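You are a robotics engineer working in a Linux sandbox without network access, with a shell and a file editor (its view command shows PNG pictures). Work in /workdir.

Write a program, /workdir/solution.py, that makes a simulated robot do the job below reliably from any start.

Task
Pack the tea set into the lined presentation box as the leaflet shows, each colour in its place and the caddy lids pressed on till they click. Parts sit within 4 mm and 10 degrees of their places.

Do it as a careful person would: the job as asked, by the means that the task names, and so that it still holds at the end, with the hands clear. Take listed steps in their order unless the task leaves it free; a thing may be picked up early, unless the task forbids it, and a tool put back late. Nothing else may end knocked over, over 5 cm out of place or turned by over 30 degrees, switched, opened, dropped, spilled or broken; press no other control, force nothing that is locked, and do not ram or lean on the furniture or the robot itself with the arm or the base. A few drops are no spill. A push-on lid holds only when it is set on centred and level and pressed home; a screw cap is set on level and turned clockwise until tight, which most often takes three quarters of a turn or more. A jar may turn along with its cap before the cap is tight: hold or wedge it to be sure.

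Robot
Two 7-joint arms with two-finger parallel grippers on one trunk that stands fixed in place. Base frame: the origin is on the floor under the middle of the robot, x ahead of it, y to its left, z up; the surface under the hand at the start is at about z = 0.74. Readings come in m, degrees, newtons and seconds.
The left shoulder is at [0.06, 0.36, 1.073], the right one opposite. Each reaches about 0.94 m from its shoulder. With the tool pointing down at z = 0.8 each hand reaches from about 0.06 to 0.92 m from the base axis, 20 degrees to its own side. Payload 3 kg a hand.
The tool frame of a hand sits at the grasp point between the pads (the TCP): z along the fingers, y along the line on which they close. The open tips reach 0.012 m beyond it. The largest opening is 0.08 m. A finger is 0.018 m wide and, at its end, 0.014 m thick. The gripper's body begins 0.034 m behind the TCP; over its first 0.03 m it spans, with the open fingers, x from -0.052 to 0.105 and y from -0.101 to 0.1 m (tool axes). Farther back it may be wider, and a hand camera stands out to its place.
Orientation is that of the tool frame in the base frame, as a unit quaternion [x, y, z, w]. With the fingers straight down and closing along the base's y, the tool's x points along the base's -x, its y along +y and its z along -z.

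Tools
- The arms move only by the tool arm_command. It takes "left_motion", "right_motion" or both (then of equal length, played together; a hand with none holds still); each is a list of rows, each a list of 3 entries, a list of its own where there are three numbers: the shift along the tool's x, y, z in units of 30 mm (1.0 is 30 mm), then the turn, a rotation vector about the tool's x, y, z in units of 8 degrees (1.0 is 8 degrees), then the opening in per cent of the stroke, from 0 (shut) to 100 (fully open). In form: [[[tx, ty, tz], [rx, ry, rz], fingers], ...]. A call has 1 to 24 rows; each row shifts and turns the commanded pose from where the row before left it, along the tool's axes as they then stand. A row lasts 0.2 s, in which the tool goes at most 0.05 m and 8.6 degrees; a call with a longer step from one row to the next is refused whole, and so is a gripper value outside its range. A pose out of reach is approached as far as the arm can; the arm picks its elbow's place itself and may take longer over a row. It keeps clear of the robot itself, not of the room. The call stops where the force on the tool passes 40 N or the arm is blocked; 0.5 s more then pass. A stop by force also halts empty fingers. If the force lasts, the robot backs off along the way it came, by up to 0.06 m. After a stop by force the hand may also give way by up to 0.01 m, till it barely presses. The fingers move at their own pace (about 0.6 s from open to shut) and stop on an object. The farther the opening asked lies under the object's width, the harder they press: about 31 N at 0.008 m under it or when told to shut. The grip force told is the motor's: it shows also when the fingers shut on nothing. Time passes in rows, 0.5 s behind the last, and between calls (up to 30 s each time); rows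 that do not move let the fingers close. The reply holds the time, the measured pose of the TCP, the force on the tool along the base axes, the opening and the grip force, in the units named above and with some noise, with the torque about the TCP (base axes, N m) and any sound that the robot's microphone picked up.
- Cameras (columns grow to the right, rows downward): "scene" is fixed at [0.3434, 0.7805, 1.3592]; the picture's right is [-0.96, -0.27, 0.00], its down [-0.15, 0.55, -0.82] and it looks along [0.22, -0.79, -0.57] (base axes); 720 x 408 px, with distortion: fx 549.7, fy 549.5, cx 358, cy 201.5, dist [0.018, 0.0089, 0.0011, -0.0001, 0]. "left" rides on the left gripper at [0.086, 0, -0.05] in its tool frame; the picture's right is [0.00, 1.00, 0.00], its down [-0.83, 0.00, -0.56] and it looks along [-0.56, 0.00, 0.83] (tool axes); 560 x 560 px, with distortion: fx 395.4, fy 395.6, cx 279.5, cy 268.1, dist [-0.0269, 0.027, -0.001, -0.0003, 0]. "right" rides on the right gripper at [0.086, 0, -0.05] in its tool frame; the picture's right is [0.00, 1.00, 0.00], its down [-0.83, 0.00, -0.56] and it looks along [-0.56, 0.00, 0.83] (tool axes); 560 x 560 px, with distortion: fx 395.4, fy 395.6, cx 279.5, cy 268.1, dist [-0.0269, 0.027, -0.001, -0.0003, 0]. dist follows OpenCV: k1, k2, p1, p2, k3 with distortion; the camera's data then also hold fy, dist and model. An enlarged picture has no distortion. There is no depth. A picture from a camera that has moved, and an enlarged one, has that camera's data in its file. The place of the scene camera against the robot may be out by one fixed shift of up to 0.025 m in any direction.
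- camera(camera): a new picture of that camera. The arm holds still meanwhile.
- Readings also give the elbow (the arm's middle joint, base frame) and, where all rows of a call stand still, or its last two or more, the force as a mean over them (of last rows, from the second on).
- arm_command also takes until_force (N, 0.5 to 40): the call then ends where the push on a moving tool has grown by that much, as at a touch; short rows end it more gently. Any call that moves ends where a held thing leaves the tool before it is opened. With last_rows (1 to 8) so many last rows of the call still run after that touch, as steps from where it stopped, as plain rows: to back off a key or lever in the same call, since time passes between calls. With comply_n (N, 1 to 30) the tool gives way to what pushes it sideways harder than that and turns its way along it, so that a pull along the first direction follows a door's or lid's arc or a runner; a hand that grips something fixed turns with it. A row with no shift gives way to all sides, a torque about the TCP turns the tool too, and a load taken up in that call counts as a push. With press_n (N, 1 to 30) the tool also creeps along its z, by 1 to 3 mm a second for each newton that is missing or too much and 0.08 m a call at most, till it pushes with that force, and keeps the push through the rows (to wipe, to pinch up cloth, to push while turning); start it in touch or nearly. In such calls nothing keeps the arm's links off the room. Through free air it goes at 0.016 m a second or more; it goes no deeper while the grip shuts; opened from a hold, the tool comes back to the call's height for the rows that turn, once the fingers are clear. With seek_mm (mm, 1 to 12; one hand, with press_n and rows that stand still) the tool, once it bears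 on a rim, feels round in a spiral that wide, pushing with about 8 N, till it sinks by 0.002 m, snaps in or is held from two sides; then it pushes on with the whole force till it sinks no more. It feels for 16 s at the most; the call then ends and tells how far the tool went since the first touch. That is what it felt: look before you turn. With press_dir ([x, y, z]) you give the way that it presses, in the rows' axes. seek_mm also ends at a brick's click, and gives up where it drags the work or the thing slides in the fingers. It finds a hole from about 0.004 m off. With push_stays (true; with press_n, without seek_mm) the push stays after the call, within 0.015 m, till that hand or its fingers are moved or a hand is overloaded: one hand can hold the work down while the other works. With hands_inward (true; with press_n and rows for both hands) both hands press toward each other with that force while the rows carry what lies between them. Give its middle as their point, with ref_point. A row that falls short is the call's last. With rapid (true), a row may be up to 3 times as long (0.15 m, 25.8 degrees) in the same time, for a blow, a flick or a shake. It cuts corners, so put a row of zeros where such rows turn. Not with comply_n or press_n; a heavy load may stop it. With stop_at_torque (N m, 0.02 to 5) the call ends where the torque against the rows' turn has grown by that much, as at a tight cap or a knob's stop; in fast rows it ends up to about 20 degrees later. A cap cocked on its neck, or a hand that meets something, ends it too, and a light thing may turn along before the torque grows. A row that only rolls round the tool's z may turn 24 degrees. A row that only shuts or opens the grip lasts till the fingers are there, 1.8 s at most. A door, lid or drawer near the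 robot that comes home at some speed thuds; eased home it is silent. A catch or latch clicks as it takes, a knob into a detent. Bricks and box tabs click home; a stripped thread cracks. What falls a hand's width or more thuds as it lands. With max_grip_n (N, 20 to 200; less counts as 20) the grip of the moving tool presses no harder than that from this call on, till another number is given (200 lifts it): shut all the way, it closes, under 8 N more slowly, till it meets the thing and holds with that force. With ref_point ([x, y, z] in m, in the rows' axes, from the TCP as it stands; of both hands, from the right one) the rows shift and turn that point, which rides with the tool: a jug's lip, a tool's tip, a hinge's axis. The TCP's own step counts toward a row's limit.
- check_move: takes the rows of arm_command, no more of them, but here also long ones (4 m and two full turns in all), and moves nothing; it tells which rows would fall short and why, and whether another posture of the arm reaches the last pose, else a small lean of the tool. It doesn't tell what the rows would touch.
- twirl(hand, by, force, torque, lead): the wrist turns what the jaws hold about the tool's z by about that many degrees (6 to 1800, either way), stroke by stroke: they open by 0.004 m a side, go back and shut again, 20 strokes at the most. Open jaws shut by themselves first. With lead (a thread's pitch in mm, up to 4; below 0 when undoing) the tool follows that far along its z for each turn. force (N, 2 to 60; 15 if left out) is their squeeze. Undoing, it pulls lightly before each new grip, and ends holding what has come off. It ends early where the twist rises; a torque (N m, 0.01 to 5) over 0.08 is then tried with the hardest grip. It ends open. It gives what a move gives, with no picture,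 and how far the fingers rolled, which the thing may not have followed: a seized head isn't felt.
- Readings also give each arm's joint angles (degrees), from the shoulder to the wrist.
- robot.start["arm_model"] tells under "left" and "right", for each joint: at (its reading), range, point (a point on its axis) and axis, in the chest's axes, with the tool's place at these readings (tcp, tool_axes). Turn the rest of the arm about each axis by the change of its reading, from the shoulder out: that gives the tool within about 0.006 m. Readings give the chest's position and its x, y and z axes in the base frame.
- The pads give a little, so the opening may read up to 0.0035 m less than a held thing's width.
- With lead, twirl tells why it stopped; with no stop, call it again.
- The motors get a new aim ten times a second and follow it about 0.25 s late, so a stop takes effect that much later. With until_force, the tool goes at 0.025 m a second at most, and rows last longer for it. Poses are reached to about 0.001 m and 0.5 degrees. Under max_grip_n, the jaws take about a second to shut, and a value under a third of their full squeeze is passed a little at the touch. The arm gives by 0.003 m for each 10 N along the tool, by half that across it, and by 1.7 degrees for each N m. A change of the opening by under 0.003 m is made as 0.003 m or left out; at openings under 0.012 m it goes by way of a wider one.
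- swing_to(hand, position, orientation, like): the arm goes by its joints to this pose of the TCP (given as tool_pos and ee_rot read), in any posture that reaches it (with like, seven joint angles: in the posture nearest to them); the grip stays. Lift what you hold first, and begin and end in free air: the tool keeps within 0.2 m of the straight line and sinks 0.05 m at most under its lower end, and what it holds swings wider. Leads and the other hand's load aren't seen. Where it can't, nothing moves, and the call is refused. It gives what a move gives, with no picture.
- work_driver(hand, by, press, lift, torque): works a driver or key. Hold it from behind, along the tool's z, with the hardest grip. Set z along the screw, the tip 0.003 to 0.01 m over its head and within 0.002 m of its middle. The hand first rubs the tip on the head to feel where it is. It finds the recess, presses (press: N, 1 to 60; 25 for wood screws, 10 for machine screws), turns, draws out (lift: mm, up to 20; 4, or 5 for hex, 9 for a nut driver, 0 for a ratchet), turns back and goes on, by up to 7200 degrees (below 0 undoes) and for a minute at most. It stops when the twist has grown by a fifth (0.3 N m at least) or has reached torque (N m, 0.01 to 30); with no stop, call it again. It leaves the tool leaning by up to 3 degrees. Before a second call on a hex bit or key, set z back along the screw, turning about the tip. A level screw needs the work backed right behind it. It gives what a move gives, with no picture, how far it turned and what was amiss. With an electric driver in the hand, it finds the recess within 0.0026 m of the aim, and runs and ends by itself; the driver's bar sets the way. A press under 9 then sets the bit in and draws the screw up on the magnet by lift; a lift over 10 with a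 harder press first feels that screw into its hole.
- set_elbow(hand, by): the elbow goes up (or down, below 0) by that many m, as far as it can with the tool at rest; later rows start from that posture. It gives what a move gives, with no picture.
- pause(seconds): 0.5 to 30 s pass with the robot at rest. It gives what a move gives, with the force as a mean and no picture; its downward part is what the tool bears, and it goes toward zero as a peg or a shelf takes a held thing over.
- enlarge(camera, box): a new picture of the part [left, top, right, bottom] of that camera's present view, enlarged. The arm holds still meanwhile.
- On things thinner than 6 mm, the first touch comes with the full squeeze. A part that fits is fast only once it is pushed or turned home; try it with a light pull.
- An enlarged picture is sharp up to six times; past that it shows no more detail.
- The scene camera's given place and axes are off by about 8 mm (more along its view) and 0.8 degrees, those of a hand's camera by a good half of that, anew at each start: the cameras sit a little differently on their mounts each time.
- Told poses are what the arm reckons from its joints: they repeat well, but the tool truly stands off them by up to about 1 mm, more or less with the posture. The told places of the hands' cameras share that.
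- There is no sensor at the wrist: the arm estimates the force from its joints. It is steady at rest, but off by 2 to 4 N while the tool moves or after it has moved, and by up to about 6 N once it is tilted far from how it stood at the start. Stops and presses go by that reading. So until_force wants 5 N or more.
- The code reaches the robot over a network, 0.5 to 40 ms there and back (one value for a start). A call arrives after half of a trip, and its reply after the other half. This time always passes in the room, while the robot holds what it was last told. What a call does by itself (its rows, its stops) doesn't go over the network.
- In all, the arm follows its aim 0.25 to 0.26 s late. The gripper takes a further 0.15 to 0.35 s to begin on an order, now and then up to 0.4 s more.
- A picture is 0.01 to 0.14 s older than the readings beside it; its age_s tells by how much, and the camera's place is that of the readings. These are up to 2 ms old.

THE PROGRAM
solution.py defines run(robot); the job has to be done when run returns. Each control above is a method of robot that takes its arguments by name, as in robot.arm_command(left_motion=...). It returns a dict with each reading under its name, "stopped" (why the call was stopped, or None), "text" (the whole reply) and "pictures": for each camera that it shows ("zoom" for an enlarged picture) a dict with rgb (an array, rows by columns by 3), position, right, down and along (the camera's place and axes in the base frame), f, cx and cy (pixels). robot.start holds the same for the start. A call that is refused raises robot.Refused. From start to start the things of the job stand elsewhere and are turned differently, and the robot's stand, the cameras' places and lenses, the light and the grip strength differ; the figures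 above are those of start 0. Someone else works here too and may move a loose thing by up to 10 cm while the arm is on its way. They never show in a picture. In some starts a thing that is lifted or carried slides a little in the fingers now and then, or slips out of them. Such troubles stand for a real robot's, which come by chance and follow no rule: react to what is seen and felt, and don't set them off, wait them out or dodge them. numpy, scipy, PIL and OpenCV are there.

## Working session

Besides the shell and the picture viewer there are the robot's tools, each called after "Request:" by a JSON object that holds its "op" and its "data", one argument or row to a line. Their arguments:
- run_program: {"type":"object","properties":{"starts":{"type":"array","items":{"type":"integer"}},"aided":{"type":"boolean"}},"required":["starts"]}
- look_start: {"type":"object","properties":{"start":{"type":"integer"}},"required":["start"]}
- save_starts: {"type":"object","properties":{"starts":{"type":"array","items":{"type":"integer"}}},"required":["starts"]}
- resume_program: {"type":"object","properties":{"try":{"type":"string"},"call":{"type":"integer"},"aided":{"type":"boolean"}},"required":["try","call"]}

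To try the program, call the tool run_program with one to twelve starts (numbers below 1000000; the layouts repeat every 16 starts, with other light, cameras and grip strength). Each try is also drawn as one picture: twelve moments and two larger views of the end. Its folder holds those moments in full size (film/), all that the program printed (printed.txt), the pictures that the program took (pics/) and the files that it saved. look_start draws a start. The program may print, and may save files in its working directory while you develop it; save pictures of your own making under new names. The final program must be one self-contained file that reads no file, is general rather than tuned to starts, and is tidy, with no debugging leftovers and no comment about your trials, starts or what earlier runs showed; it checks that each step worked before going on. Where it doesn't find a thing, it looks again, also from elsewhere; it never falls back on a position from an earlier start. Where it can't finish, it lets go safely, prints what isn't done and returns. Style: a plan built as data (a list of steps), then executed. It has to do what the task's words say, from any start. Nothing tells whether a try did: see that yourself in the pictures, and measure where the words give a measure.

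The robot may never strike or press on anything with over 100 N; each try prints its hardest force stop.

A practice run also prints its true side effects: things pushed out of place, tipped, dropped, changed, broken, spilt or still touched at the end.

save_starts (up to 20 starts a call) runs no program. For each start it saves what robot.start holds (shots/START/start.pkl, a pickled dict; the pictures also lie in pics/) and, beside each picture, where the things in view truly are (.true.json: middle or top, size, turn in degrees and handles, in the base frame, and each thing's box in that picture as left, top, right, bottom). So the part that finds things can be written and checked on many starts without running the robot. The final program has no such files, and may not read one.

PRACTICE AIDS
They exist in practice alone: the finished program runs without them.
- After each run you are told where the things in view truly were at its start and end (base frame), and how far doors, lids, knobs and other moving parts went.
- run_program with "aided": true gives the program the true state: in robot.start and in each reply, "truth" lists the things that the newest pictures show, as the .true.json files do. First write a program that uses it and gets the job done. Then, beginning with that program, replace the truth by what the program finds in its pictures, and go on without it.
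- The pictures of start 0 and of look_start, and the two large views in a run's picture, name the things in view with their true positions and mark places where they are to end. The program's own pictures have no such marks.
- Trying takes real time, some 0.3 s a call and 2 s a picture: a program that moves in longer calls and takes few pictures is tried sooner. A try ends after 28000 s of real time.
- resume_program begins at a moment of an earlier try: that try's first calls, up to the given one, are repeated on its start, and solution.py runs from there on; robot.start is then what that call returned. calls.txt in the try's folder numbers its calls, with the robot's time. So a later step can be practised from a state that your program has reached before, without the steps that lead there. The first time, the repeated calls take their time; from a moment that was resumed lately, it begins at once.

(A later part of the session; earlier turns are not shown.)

View /workdir/dev/a.png

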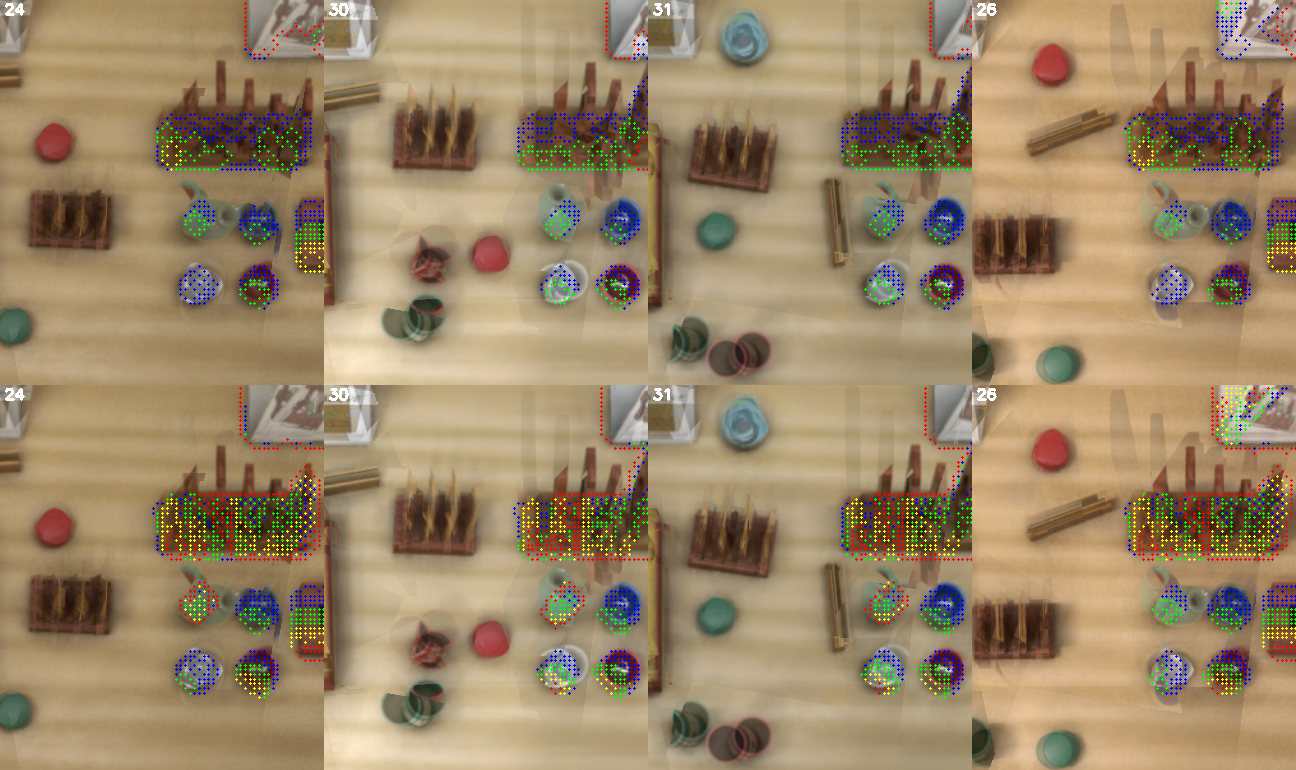

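```bash
cd /workdir && ls dev src && wc -l src/*
```

```text
dev:
T6.pkl
a.png
b.png
box0.npy
box0.py
box1.npy
box1.py
build.sh
c.png
c1.py
c2.py
cal1.py
cal6.pkl
cand0.pkl
cand8.pkl
data.py
debug.py
e1.py
e2.py
e3.py
ed.py
el.py
end.py
fm.py
fv.py
h1.py
h2.py
h3.py
lg.sh
lib0.py
lib1.py
m0.png
m1.png
m10.png
m11.png
m12.png
m13.png
m14.png
m15.png
m2.png
m3.png
m4.png
m5.png
m6.png
m7.png
m8.png
m9.png
model_run.py
mont.py
mosaic.py
o1.txt
o2.txt
opt.py
ov.py
p1.py
prof.py
q.py
q2.py
q3.py
rec.py
scene0.pkl
scene1.pkl
scene10.pkl
scene11.pkl
scene12.pkl
scene13.pkl
scene14.pkl
scene15.pkl
scene2.pkl
scene3.pkl
scene4.pkl
scene5.pkl
scene6.pkl
scene7.pkl
scene8.pkl
scene9.pkl
sum.sh
sv_017_start23.pkl
sv_017_start24.pkl
sv_017_start25.pkl
sv_017_start26.pkl
sv_017_start27.pkl
sv_017_start30.pkl
sv_017_start31.pkl
sv_017_start35.pkl
t1.py
t10.py
t2.py
t3.py
t4.py
t5.py
t6.py
t7.py
t8.py
t9.py
v0.py
x1.py
y1.py
y2.py
y3.py
y4.py
zv.py

src:
00_head.py
10_shapes.py
15_set.py
20_vision.py
30_scene.py
40_reach.py
50_planner.py
60_hand.py
70_job.py
   149 src/00_head.py
   199 src/10_shapes.py
   180 src/15_set.py
   278 src/20_vision.py
   350 src/30_scene.py
   130 src/40_reach.py
   213 src/50_planner.py
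   123 src/60_hand.py
   335 src/70_job.py
  1957 total
```

```bash
cd /workdir && cat src/00_head.py src/10_shapes.py src/15_set.py
```

```text
"""Packs the tea set into its lined presentation box, step by step as the leaflet shows."""

import contextlib
import copy
import itertools
from collections import namedtuple

import cv2
import numpy as np
from scipy.ndimage import gaussian_filter1d
from scipy.optimize import linear_sum_assignment
from scipy.spatial import cKDTree
from scipy.spatial.transform import Rotation

MM = 0.001
UP = np.array([0.0, 0.0, 1.0])
DOWN = np.diag([-1.0, 1.0, -1.0])       # the tool with its fingers down, closing along the base's y

# The gripper's body, its camera and the wrist, as boxes (lowest corner, highest corner) in the tool's frame
HAND_BOXES = np.array([
    [[-20, -101, -107], [20, 101, -34]], [[-32, -55, -107], [32, 55, -70]], [[-52, -17, -77], [-20, 17, -40]],
    [[73, -14, -80], [110, 14, -42]], [[20, -6, -100], [80, 6, -70]], [[-70, -70, -280], [70, 70, -107]]]) * MM


# ---------------------------------------------------------------------------
# Geometry: poses are 4 x 4 matrices, angles are in degrees
# ---------------------------------------------------------------------------

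def unit(vectors):
    return vectors / np.maximum(np.linalg.norm(vectors, axis=-1, keepdims=True), 1e-12)


def dot(a, b):
    return (a * b).sum(-1)


def wrap(angle):
    return (angle + 180) % 360 - 180


def frame(rotation, position):
    rotation, position = np.asarray(rotation, float), np.asarray(position, float)
    pose = np.zeros(np.broadcast_shapes(rotation.shape[:-2], position.shape[:-1]) + (4, 4))
    pose[..., :3, :3], pose[..., :3, 3], pose[..., 3, 3] = rotation, position, 1
    return pose


def turn_matrix(vectors):
    """Rotation matrices of rotation vectors that are given in degrees."""
    vectors = np.asarray(vectors, float)
    return Rotation.from_rotvec(np.radians(vectors.reshape(-1, 3))).as_matrix().reshape(vectors.shape + (3,))


def level(x, y, z, yaw=0.0):
    return frame(turn_matrix(np.multiply.outer(yaw, UP)), [x, y, z])


def inverse(pose):
    back = np.swapaxes(pose[..., :3, :3], -1, -2)
    return frame(back, -(back @ pose[..., :3, 3:])[..., 0])


def apply(pose, points):
    return points @ pose[:3, :3].T + pose[:3, 3]


def twisted(pose, twist, pivot):
    """The pose shifted by twist[:3] and turned about the pivot by twist[3:] (radians)."""
    turn = Rotation.from_rotvec(twist[3:]).as_matrix()
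    return frame(turn, pivot + twist[:3] - turn @ pivot) @ pose


def raised(pose, height):
    return frame(np.eye(3), np.multiply.outer(height, UP)) @ pose


def yaw_of(pose):
    return np.degrees(np.arctan2(pose[..., 1, 0], pose[..., 0, 0]))


def lean_of(pose):
    return np.degrees(np.arccos(np.clip(pose[..., 2, 2], -1, 1)))


def alike(poses, pose, distance, angle):
    change = inverse(pose) @ poses
    cosine = (np.trace(change[..., :3, :3], axis1=-2, axis2=-1) - 1) / 2
    return (np.linalg.norm(change[..., :3, 3], axis=-1) < distance) & (cosine > np.cos(np.radians(angle)))


def attitude(angles):
    """The tool's rotation for (yaw, pitch, roll); a positive pitch swings the fingers away from the camera."""
    yaw, pitch, roll = np.moveaxis(np.asarray(angles, float), -1, 0)
    return turn_matrix(np.multiply.outer(yaw, UP)) @ turn_matrix(np.stack([roll, -pitch, 0 * yaw], -1)) @ DOWN


def angles_of(rotation):
    """The inverse of attitude(), with the yaw between -180 and 180."""
    turn = rotation @ DOWN
    yaw = np.degrees(np.arctan2(turn[..., 1, 0] - turn[..., 0, 1], turn[..., 0, 0] + turn[..., 1, 1]))
    swing = turn_matrix(np.multiply.outer(-yaw, UP)) @ turn
    swing = np.degrees(Rotation.from_matrix(swing.reshape(-1, 3, 3)).as_rotvec()).reshape(yaw.shape + (3,))
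    return np.stack([yaw, -swing[..., 1], swing[..., 0]], -1)


def bounds(points):
    return np.array([points.min(0), points.max(0)])


def corners(box, margin=0.0):
    """The eight corners of a box that is given as (lowest corner, highest corner)."""
    return np.array(list(itertools.product(*zip(box[0] - margin, box[1] + margin))))


def finger_boxes(width):
    """Both fingers at this opening, as boxes in the tool's frame."""
    one = np.array([[[-9, 0, -8], [9, 14.5, 12]], [[-10, 1, -15], [10, 20, -8]], [[-11, 6, -34], [11, 27, -15]]]) * MM
    one[:, :, 1] += width / 2
    other = one.copy()
    other[:, :, 1] = -one[:, ::-1, 1]
    return np.vstack([one, other])


def gaps(points, tools, boxes, limit):
    """For each tool pose, the least gap between the points and boxes that ride with it, up to a limit."""
    def within(columns, low, high):
        return columns[:, ((columns > low[:, None]) & (columns < high[:, None])).all(0)]

    least = np.full(len(tools), limit)
    if not len(tools):
        return least
    back, boxes = tools[:, :3, :3].transpose(0, 2, 1), np.asarray(boxes)
    halves, middles = (boxes[:, 1] - boxes[:, 0]) / 2, boxes.mean(1) @ back + tools[:, None, :3, 3]
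    extents = (halves + limit) @ np.abs(back)
    lows, highs = (middles - extents).min(0), (middles + extents).max(0)
    nearby = within(np.ascontiguousarray(points.T), lows.min(0), highs.max(0))
    for k, half in enumerate(halves):
        near = within(nearby, lows[k], highs[k])
        for first in range(0, near.shape[1], 1000):
            local = back @ near[:, first:first + 1000] - back @ middles[:, k, :, None]
            least = np.minimum(least, (np.abs(local) - half[:, None]).max(1).min(1))
    return least


def crowding(gap):
    """The price of working with so small a gap."""
    return np.interp(gap / MM, [1.5, 2.5, 4, 7], [5, 2.2, 0.7, 0], left=np.inf)


# ---------------------------------------------------------------------------
# Shapes: outline(eye) gives the edges that a camera sees, plan those that are searched for from above,
# and skin the points that the hand has to keep off. A shape's origin is the middle of its foot.
# ---------------------------------------------------------------------------

def ring(radius, height, count, centre=(0, 0)):
    """Points and tangents round a level circle."""
    angle = np.arange(count) * 2 * np.pi / count
    cos, sin = np.cos(angle), np.sin(angle)
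    return np.c_[centre[0] + radius * cos, centre[1] + radius * sin, np.full(count, height)], np.c_[-sin, cos, 0 * cos]


def loop(points):
    """Points and tangents round a closed curve."""
    return points, unit(np.roll(points, -1, 0) - np.roll(points, 1, 0))


def line(start, end, spacing):
    """Points and tangents along a straight edge, short of its ends."""
    start, end = np.array(start, float), np.array(end, float)
    count = max(3, round(np.linalg.norm(end - start) / spacing))
    return start + np.outer((np.arange(count) + 1) / (count + 1), end - start), np.tile(unit(end - start), (count, 1))


def oblong(x, y, length, width, height, spacing):
    ends = [(x + i * length / 2, y + j * width / 2, height) for i, j in ((-1, -1), (1, -1), (1, 1), (-1, 1))]
    return joined(line(ends[k - 1], ends[k], spacing) for k in range(4))


def joined(curves):
    return tuple(np.vstack(column) for column in zip(*curves))


def sifted(curve, keep):
    return curve[0][keep], curve[1][keep]


def resampled(path, spacing):
    """A polyline's own points, and more between them so that no gap is wider than the spacing."""
    pieces = [np.linspace(a, b, int(np.linalg.norm(b - a) / spacing) + 1, endpoint=False)
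              for a, b in zip(path, path[1:])]
    return np.vstack(pieces + [path[-1]])


def block_skin(low, high, spacing=4 * MM):
    """Points on the top and sides of a block."""
    axes = [np.linspace(a, b, int((b - a) / spacing) + 2) for a, b in zip(low, high)]
    grid = np.stack(np.meshgrid(*axes), -1).reshape(-1, 3)
    return grid[(grid[:, :2] == low[:2]).any(1) | (grid == high).any(1)]


class Round:
    """A turned part, in mm: its outer profile as (radius, height), and as `mouth` a height and the radii that show
    there from above. It may have sharp circles (radius, height[, x]), rounded brims of which only the near side
    shows, tubes that stand out from it (x, height, radius), and a beak that juts out from its top along x."""

    def __init__(self, profile, mouth, circles=(), brims=(), tubes=(), beak=0.0):
        self.profile = resampled(np.array(profile) * MM, 3 * MM)
        self.height, self.beak = self.profile[:, 1].max(), beak * MM
        self.rings = np.vstack([self.flared(ring(r, z, 72)[0]) for r, z in np.array(profile) * MM])
        self.circles = [ring(r * MM, z * MM, int(14 + 1.4 * r), (sum(x) * MM, 0)) for r, z, *x in circles]
        self.openings = np.array([circle for circle in circles if len(circle) == 2]).reshape(-1, 2) * MM
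        self.brims = [loop(self.flared(ring(r * MM, z * MM, 60)[0])) for r, z in brims]
        self.tubes = [np.insert(resampled(np.array(tube) * MM, 2.5 * MM), 1, 0, axis=1) for tube in tubes]
        self.plan = joined(ring(r * MM, mouth[0] * MM, 60) for r in mouth[1:])
        widest = np.maximum.accumulate(self.profile[::-1, 0])[::-1]
        skin = [self.flared(ring(r, z, int(r / (0.6 * MM)) + 1)[0]) for r, z in zip(widest, self.profile[:, 1])]
        skin += [tube[:, :3] + tube[:, 3:] * way for tube in self.tubes for way in np.vstack([np.eye(3), -np.eye(3)])]
        self.skin = np.vstack(skin + [ring(0.4 * widest[-1], self.height, 6)[0]])
        self.span = np.hypot(self.skin[:, 0], self.skin[:, 1]).max()

    def flared(self, points):
        bulge = np.exp(-(np.arctan2(points[:, 1], points[:, 0]) / 0.23) ** 2) * (points[:, 2] > self.height - 3 * MM)
        return points + self.beak * bulge[:, None] * unit(points * [1, 1, 0])

    def inside(self, points):
        """How far points lie within the outer profile."""
        radius = np.interp(points[..., 2], *self.profile.T[::-1], left=0, right=0)
        return radius - np.hypot(points[..., 0], points[..., 1])

    def outline(self, eye):
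        curves = [self.silhouette(eye)] + [self.tube_sides(tube, eye) for tube in self.tubes]
        if eye[2] > self.height:
            curves += [sifted(circle, self.shows_through(circle[0], eye)) for circle in self.circles]
            curves += [sifted(brim, dot(unit(brim[0] * [1, 1, 0]), unit(eye - brim[0])) > 0.05) for brim in self.brims]
        curve = joined(curves)
        for tube in self.tubes:
            rays, balls = unit(eye - curve[0])[:, None], tube[:, :3] - curve[0][:, None]
            covers = (np.linalg.norm(np.cross(balls, rays), axis=2) < 0.85 * tube[:, 3]) & (dot(balls, rays) > 3 * MM)
            curve = sifted(curve, ~covers.any(1))
        return curve

    def shows_through(self, points, eye):
        """Whether each point is seen through all the openings above it."""
        share = (self.openings[:, 1] - points[:, 2:]) / (eye[2] - points[:, 2:])
        passing = np.linalg.norm(points[:, None, :2] + share[..., None] * (eye - points)[:, None, :2], axis=2)
        return ((passing < self.openings[:, 0] - 0.5 * MM) | (share < 1e-6)).all(1)

    def silhouette(self, eye):
        ahead = unit(self.height / 2 * UP - eye)
        right = unit(np.cross(ahead, [0.1, 0.9, 0.4]))
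        rays = self.rings - eye
        flat = rays @ np.c_[right, np.cross(ahead, right)] / (rays @ ahead)[:, None]
        hull = cv2.convexHull(flat.astype(np.float32), returnPoints=False)[:, 0]
        hull = np.r_[hull, hull[0]]
        arc = np.r_[0, np.linalg.norm(np.diff(flat[hull], axis=0), axis=1).cumsum()]
        marks = (np.arange(72) + 0.5) * arc[-1] / 72
        after = np.searchsorted(arc, marks)
        start, end = self.rings[hull[after - 1]], self.rings[hull[after]]
        points = start + (end - start) * ((marks - arc[after - 1]) / (arc[after] - arc[after - 1]))[:, None]
        real = (np.abs(self.inside(points)) < 0.25 * MM) | (np.linalg.norm(end - start, axis=1) < 4 * MM)
        return sifted((points, unit(end - start)), real)

    def tube_sides(self, tube, eye):
        along = unit(np.gradient(tube[:, :3], axis=0))
        side = tube[:, 3:] * unit(np.cross(along, eye - tube[:, :3]))
        points, along = np.vstack([tube[:, :3] + side, tube[:, :3] - side]), np.vstack([along, along])
        sight = points[:, None] + unit(eye - points)[:, None] * np.arange(0, 80, 4)[:, None] * MM
        return sifted((points, along), (self.inside(sight) < 0).all(1))


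class Angular:
    """A block (length, width, height) with rounded edges. It may have a channel (length, width) in its top that is
    open toward x, or a disc of some radius inlaid in each of its faces across x. All in mm."""

    def __init__(self, size, rounding=0.0, channel=(0, 0), disc=0):
        half, self.rounding = np.array(size) * [0.5, 0.5, 1] * MM, rounding * MM
        low, high = half * [-1, -1, 0], half
        self.height, self.span, self.skin = high[2], np.hypot(*high[:2]), block_skin(low, high)
        self.edges, self.inlays = [], []
        core, (length, width) = corners((low, high), -self.rounding), np.array(channel) * MM
        for a, b in itertools.combinations(core, 2):
            if (a != b).sum() == 1 and not (length and (np.minimum(a, b) == core[-1])[::2].all()):
                faces = np.diag(np.where(a == core[-1], 1.0, -1.0))[a == b]
                self.edges.append((faces, *line(a, b, min(3 * MM, np.linalg.norm(b - a) / 6))))
        if length:
            ends = [(high[0] - x * length, y * width / 2, high[2]) for x, y in ((0, 1), (1, 1), (1, -1), (0, -1))]
            self.inlays += [(UP, *line(a, b, min(3 * MM, np.abs(np.subtract(a, b)).max() / 6)))
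                            for a, b in zip(ends, ends[1:])]
        self.plan = joined([oblong(0, 0, *np.array(size) * MM, 3 * MM)] + [inlay[1:] for inlay in self.inlays])
        for side in (-1, 1) if disc else ():
            points = ring(disc * MM, side * high[0], 40)[0][:, ::-1] + high[2] / 2 * UP
            self.inlays.append((np.array([side, 0, 0]), *loop(points)))

    def outline(self, eye):
        curves = [(points, along) for face, points, along in self.inlays if face @ unit(eye - points[0]) > 0.15]
        for faces, points, along in self.edges:
            ray, out = unit(eye - points[0]), faces.sum(0)
            if (faces @ ray).max() > 0.03:
                side = unit(np.cross(along[0], ray))
                side = unit(out) if (faces @ ray).min() > 0.03 else side * np.sign(side @ out)
                curves.append((points + self.rounding * side, along))
        return joined(curves)


class Case:
    """The presentation box. Its x runs along the long side and its y toward the back."""
    LINING, FLOOR = 24 * MM, 10 * MM
    HOLES = [(-131, 64, 23.9), (-28, 64, 30.4), (62, 64, 26.9), (131, 64, 23.9)] + [
        (x, y, 23.1) for y in (-12, -74) for x in (-128, -64, 0)]
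    SLOTS = [(x, -8, 8.45, 55.9) for x in (62, 87, 112, 137)] + [(98, -78, 118, 18.9)]

    def __init__(self):
        self.half, self.height, self.span = np.array([168, 111]) * MM, 38 * MM, 202 * MM
        self.plan = joined([ring(r * MM, self.LINING, 36, (x * MM, y * MM)) for x, y, r in self.HOLES]
                           + [oblong(*np.array(slot) * MM, self.LINING, 5 * MM) for slot in self.SLOTS])
        walls = block_skin(np.r_[-self.half, 0], np.r_[self.half, self.height])
        walls = walls[(np.abs(walls[:, :2]) == self.half).any(1)]
        inner = walls[walls[:, 2] > self.LINING] * np.r_[1 - 3 * MM / self.half, 1]
        lining = block_skin(np.r_[-self.half, self.LINING], np.r_[self.half, self.LINING], 6 * MM)
        self.skin = np.vstack([walls, inner, np.unique(lining, axis=0)])
        self.inlay = joined([self.plan, oblong(0, 0, *(2 * self.half - 6 * MM), self.LINING, 6 * MM)])
        self.brim = oblong(0, 0, *(2 * self.half), 37.6 * MM, 8 * MM)

    def outline(self, eye):
        points = self.inlay[0]
        at_wall = points + (eye - points) * (self.height - self.LINING) / (eye[2] - self.LINING)
        clear = (np.abs(at_wall[:, :2]) < self.half - 4 * MM).all(1)
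        beyond = (np.cross(self.brim[1], UP) * unit(eye - self.brim[0])).sum(1) < -0.05
        return joined([sifted(self.inlay, clear), sifted(self.brim, beyond)])


class Board:
    """The leaflet on its stand. Its origin is the middle of its lower edge and it leans back along x."""

    def __init__(self):
        foot, rise = np.array([0, 210, 5]) * MM, 300 * MM * turn_matrix([0, 28, 0])[:, 2]
        ends = [foot * [1, -1, 1], foot, foot + rise, foot * [1, -1, 1] + rise]
        self.height, self.span = ends[2][2], 0.3
        self.edges = joined(line(ends[k - 1], ends[k], 12 * MM) for k in range(4))
        self.plan = line(ends[0], ends[1], 3 * MM)
        face = np.linspace(np.linspace(ends[0], ends[1], 61), np.linspace(ends[3], ends[2], 61), 61).reshape(-1, 3)
        sides = [face[np.abs(face[:, 1]) == 210 * MM] * [1, 1, share] for share in np.linspace(0.03, 0.95, 14)]
        self.skin = np.vstack([face, *sides])

    def outline(self, eye):
        return self.edges


# ---------------------------------------------------------------------------
# The tea set: what each part looks like, where it may be held, and where it belongs
# ---------------------------------------------------------------------------

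# shape:  its geometry;  paint: points that show its colour
# marks:  (points, weights for red, green and blue) that answer most when the part's turn is guessed right
# grasps: the ways to hold it, cheapest first;  turns: the turns at which it looks the same, or None if it is round
Kind = namedtuple("Kind", "shape paint marks grasps turns", defaults=(None, (), (), (0,)))

# tools: tool poses in the part's frame, each with its price;  holds: the part's pose in the tool's frame once gripped
# plays: how much wider than the part the fingers may open;  rough grasps only serve to fetch a part nearer
Grasps = namedtuple("Grasps", "prices tools holds width plays rough")

PITCHES = (0, 7, -7, 14, -14, 21, -21, -27, -33, -38)
WIDEST = 80


def pinches(width, plays, lows, yaws, spots=(0,), rolls=(0,), price=0.0, pitches=PITCHES, short=0, aside=0, skew=0):
    """Grasps across a width at spots along the part's x, with the pads reaching down to each (height, price).

    The tool may stop short of the spot. It may also stand aside or close at a skew; the pads then push the part home.
    """
    x, yaw, roll = np.array(list(itertools.product(spots, yaws, rolls)), float).T
    plays = np.unique(np.minimum(np.array(plays) + 2 * abs(aside) + abs(skew), WIDEST - width))[::-1]
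    price = price + np.abs(x) / 30 + np.abs(roll) / 8 + abs(aside) / 6 + abs(skew) / 10

    def tools(low, pitch, heading, aside):
        rotation = attitude(np.c_[heading, np.full(len(x), pitch), roll])
        height = low + np.abs(rotation[:, 2]) @ [9, -width / 2, 12]
        return frame(rotation, (np.c_[x, 0 * x, height] + level(0, 0, 0, heading)[:, :3, :2] @ [short, aside]) * MM)

    return [Grasps(price + low_price + abs(pitch) / 12, tools(low, pitch, yaw + skew, aside),
                   inverse(tools(low, pitch, yaw, 0)), width * MM, plays * MM, bool(short or any(rolls)))
            for (low, low_price), pitch in itertools.product(lows, pitches)]


def stretches(width, plays, lows, yaws, short=11, asides=(0, 12, -12), skews=(0,), **more):
    """Grasps with the very tips of the fingers and the hand laid far over, for parts at the end of the arm's reach."""
    return [grasps for aside, skew in itertools.product(asides, skews) for grasps in pinches(
        width, plays, [(low, k) for k, low in enumerate(lows)], yaws, price=3, pitches=(-27, -32, -36, -40, -45),
        short=short, aside=aside, skew=skew, **more)]


def off_axis(angle):
    """The tool's yaws at which the fingers close at least this far from a handle or spout."""
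    return ANY_YAW[np.abs(ANY_YAW % 180 - 90) >= angle]


def wall_pinches(radius, height):
    """Grasps of a vessel's wall, with one finger inside it; as they shut, the fingers draw it toward the hand."""
    yaw, side = np.array(list(itertools.product(ANY_YAW, (1, -1)))).T

    def tools(pitch, roll, reach):
        rotation = attitude(np.c_[yaw, np.full(len(yaw), pitch), roll * side])
        inner_pad = rotation[..., 1] * reach * side[:, None] + 7 * rotation[..., 2]
        return frame(rotation, ((height - 4.5) * UP - inner_pad) * MM)

    return [Grasps(np.full(len(yaw), 6 + abs(pitch) / 12 + roll / 8), tools(pitch, roll, opening / 2 + 9),
                   inverse(tools(pitch, 0, radius)), 5 * MM, np.array([opening - 5]) * MM, True)
            for pitch in (0, -14, -21, -24, -27, -33) for roll, opening in ((0, WIDEST), (6, WIDEST), (12, 48))]


def clear_of(shape, grasps):
    """The grasps, priced by how near the hand comes to the part itself."""
    prices = grasps.prices + crowding(gaps(shape.skin, inverse(grasps.holds), HAND_BOXES, 7 * MM))
    if grasps.rough:
        prices += crowding(gaps(shape.skin, grasps.tools, finger_boxes(grasps.width + grasps.plays[-1]), 4 * MM))
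    keep = np.isfinite(prices)
    return grasps._replace(prices=prices[keep], tools=grasps.tools[keep], holds=grasps.holds[keep])


def kind(shape, paint, grasps, marks=(), turns=None, wall=None):
    grasps = [clear_of(shape, option) for option in grasps] + (wall_pinches(wall, shape.height / MM) if wall else [])
    return Kind(shape, np.vstack([curve[0] for curve in paint]) * MM,
                [(np.array(points, float) * MM, np.array(weights, float)) for points, weights in marks],
                sorted((option for option in grasps if len(option.prices)), key=lambda option: option.prices.min()), turns)


ALL_ROUND = np.arange(0, 360, 10)
ANY_YAW = np.arange(0, 360, 4)
VENT_IN_VIEW = np.arange(50, 320, 10)
CELADON = (-1, 0.3, 0.7)

BOX = Kind(Case())
LEAFLET = Kind(Board())
RACK = Kind(Angular((104, 70, 16)))
CUP = kind(Round([(13, 0), (13.3, 2.5), (18.5, 5.5), (21.4, 11), (22.4, 17), (22.8, 23), (23.8, 24.7), (24.2, 25.8),
                  (23.6, 27.2), (22.3, 27.7)], mouth=(26, 24, 20.2), brims=[(20.2, 26), (24.1, 25.7)]),
           [ring(22, 27.3, 16), ring(18, 20, 16)],
           pinches(48, (18, 10, 5), [(16, 0), (18, 0.4), (20.5, 1.5)], ALL_ROUND)
           + stretches(48, (18, 10), (13,), ANY_YAW), wall=21.5)
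CADDY = kind(Round([(22.3, 0), (23, 0.7), (23, 49.6), (22.6, 50)], mouth=(50, 23, 20.3), circles=[(20.3, 50)]),
             [ring(21.6, 50, 24)],
             pinches(46, (18, 10, 5), [(30, 0), (37, 1)], ALL_ROUND) + stretches(46, (18, 10), (29,), ANY_YAW),
             wall=21)
CADDY_LID = kind(Round([(19, 0), (19, 5.9), (23.1, 6), (23.1, 15.6), (22.7, 16.6), (21.7, 17), (0, 17.1)],
                       mouth=(15, 23.1)),
                 [ring(14, 17, 16)],
                 pinches(46.2, (18, 10, 5), [(8.5, 0)], ALL_ROUND) + stretches(46.2, (18, 10), (4,), ANY_YAW, short=9))
LID_PUSHES = pinches(0, (12,), [(17, 0)], ALL_ROUND)
PITCHER = kind(Round([(21, 0), (24.4, 3), (25.7, 8), (26.2, 15), (25.8, 22), (25, 30), (24.3, 38), (24.4, 44),
                      (25.1, 47), (25.1, 47.7)], mouth=(48, 25, 22.1), brims=[(22.1, 47.7), (25.1, 47.4)], beak=3.3),
               [ring(23.5, 48, 24)],
               pinches(50, (18, 10, 6), [(27.5, 0), (33, 0.5), (39, 1.5)], off_axis(28))
               + stretches(50, (22,), (22,), ANY_YAW, asides=(0, 10, -10)),
               marks=[([(27, y, 47.7) for y in (-1.5, 0, 1.5)], CELADON),
                      ([(23.5, y, 47.7) for y in (-1, 1)], (0, 0, -0.5))], turns=(0,), wall=23)
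STRAINER = kind(Round([(12.5, 0), (20, 12.6), (29, 12.7), (29, 20)], mouth=(19, 29, 27, 17.7),
                      circles=[(26.9, 20), (17.9, 14.5), (11.5, 3.3)], brims=[(29, 20)]),
                [ring(21, 14.5, 16), ring(28, 20, 16)],
                pinches(58, (16, 10, 5), [(5, 0), (9, 0.3), (12.5, 1)], ALL_ROUND)
                + stretches(58, (16, 10), (5,), ANY_YAW, asides=(0, 7, -7)))
POT_LID = kind(Round([(13.6, 0), (13.6, 6), (17.3, 6.1), (17.7, 7.2), (16.2, 8.9), (10, 12), (3.2, 13.5), (3, 17),
                      (4.5, 19.5), (5, 21.5), (4.5, 24.5), (2.5, 26.5), (0, 27)], mouth=(7.5, 17.6),
                     circles=[(1.7, 12, 8.7)], brims=[(17.6, 7.5)], tubes=[[(0, 18, 3.5), (0, 22, 5)]]),
               [ring(13, 11, 16)], pinches(10.5, (16, 8), [(15.5, 0), (17.5, 1)], VENT_IN_VIEW)
               + pinches(10.5, (16, 8), [(15.5, 0), (17.5, 1)], np.setdiff1d(ALL_ROUND, VENT_IN_VIEW), price=1.5)
               + stretches(10.5, (16, 8), (15,), ANY_YAW, short=5),
               marks=[(ring(0.7, 12, 5, (8.7, 0))[0], (0, -0.5, -0.5))], turns=(0,))
HANDLE = [(-27, 39.3, 5.8), (-32, 41.6, 5.4), (-38, 42.3, 5), (-43.4, 39.8, 4.5), (-46.4, 34.4, 4.1), (-46.8, 28.5, 3.8),
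          (-45.3, 23.2, 3.9), (-41.9, 19, 4.2), (-37.4, 15.7, 4.4), (-30, 13.5, 4.8)]
SPOUT = [(28.5, 26, 10), (30.3, 38, 7.8), (33.8, 46.5, 4.4)]
TEAPOT = kind(Round([(20, 0), (21, 2.5), (27, 7), (30, 13), (31.5, 19), (31.8, 25), (31, 31), (28.9, 37), (25.7, 42),
                     (21.5, 45.5), (19.3, 47.9), (18.6, 48.7)], mouth=(47, 19.5, 15),
                    circles=[(15.1, 46.7), (18.2, 48.7)], tubes=[HANDLE, SPOUT]),
              [ring(24, 43, 16)],
              pinches(63.2, (16, 10, 5), [(16.5, 0), (19.5, 0.7)], off_axis(28))
              + stretches(63.2, (18,), (14, 20), off_axis(22), asides=(0, 2, -2), rolls=range(-10, 11, 5)),
              marks=[([(x, 0, z) for x, z, _ in HANDLE[2:8]], CELADON)], turns=(0,))
COASTER = kind(Angular((7, 54, 54), rounding=1.8, disc=20), [line((0, -26, 54), (0, 26, 54), 3)],
               pinches(7, (10, 3.6), [(40, 0), (45, 1)], (90, 270))
               + pinches(54, (16, 8), [(38, 0)], (0, 180), price=4), turns=(0, 180))
SCOOP = kind(Angular((114, 16, 19.5), rounding=0.6, channel=(102, 10.3)),
             [line((-55, y, 19.5), (55, y, 19.5), 5) for y in (-6.5, 6.5)],
             pinches(16, (14, 6), [(11, 0), (14, 1)], (0, 180), range(-48, 49, 16))
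             + pinches(16, (22, 12), [(8, 0), (11, 0.3), (14, 1)], (0, 180), range(-51, 52, 17), range(-20, 21, 4), 1.5)
             + stretches(16, (20,), (4, 10.5), (0, 180), 9, (0,), range(-40, 41, 20), spots=range(-36, 37, 12),
                         rolls=range(-12, 13, 6)),
             marks=[([(x, 0, 19.5) for x in (-55, -52, -49, -47)], (1, 0, -0.5))], turns=(0,))
SCOOP_RAKES = pinches(0, (12,), [(15, 0)], (90, 270), range(-28, 43, 7), pitches=(-30, -35, -40, -45), short=1)

# Colours as tint() gives them.
GLAZE, BAMBOO = (0.0, -0.31, -0.41), (-0.13, 0.09, 0.19)
PARTS = {
    "pitcher": (PITCHER, GLAZE), "teapot": (TEAPOT, GLAZE), "strainer": (STRAINER, GLAZE), "pot lid": (POT_LID, GLAZE),
    "red caddy": (CADDY, (-0.48, 0.46, 0.07)), "green caddy": (CADDY, (-0.46, -0.35, -0.24)),
    "red lid": (CADDY_LID, (-0.5, 0.69, 0.13)), "green lid": (CADDY_LID, (-0.47, -0.51, -0.32)),
    "white cup": (CUP, (0.21, -0.12, -0.3)), "yellow cup": (CUP, (-0.09, 0.03, 0.36)),
    "pink cup": (CUP, (0.02, 0.16, -0.17)), "green cup": (CUP, (-0.27, -0.35, -0.23)),
    "blue cup": (CUP, (-0.43, -0.28, -0.71)), "black cup": (CUP, (-0.74, -0.08, -0.29)),
    "scoop": (SCOOP, BAMBOO), **{f"coaster {number}": (COASTER, BAMBOO) for number in (1, 2, 3, 4)},
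}

# A part goes onto its base with its foot at seat = (x, y, z in mm, turn). It first can touch the base `entry` mm above
# that, and may be let go `slack` mm above it. Steps of one stage may be taken in any order.
Step = namedtuple("Step", "stage part base seat entry slack click", defaults=(14, 0, False))

PLAN = [
    Step(1, "pitcher", "box", (62, 64, 10, -90)),
    Step(1, "teapot", "box", (-28, 64, 10, 0)),
    Step(2, "strainer", "pitcher", (0, 0, 35, 0), entry=12.7),
    Step(2, "pot lid", "teapot", (0, 0, 40.5, 0), entry=8.5),
    Step(3, "red caddy", "box", (-131, 64, 10, 0)),
    Step(3, "green caddy", "box", (131, 64, 10, 0)),
    Step(4, "red lid", "red caddy", (0, 0, 44, 0), entry=6, click=True),
    Step(4, "green lid", "green caddy", (0, 0, 44, 0), entry=6, click=True),
    Step(5, "green cup", "box", (-128, -74, 10, 0), slack=2),
    Step(5, "white cup", "box", (-128, -12, 10, 0), slack=2),
    Step(5, "yellow cup", "box", (-64, -12, 10, 0), slack=2),
    Step(5, "blue cup", "box", (-64, -74, 10, 0), slack=2),
    Step(5, "pink cup", "box", (0, -12, 10, 0), slack=2),
    Step(5, "black cup", "box", (0, -74, 10, 0), slack=2),
    Step(6, "scoop", "box", (98, -78, 10, 0), slack=4.5),
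    Step(6, "coaster 1", "box", (62, -8, 10, 0)),
    Step(6, "coaster 2", "box", (87, -8, 10, 0)),
    Step(6, "coaster 3", "box", (112, -8, 10, 0)),
    Step(6, "coaster 4", "box", (137, -8, 10, 0)),
]
```

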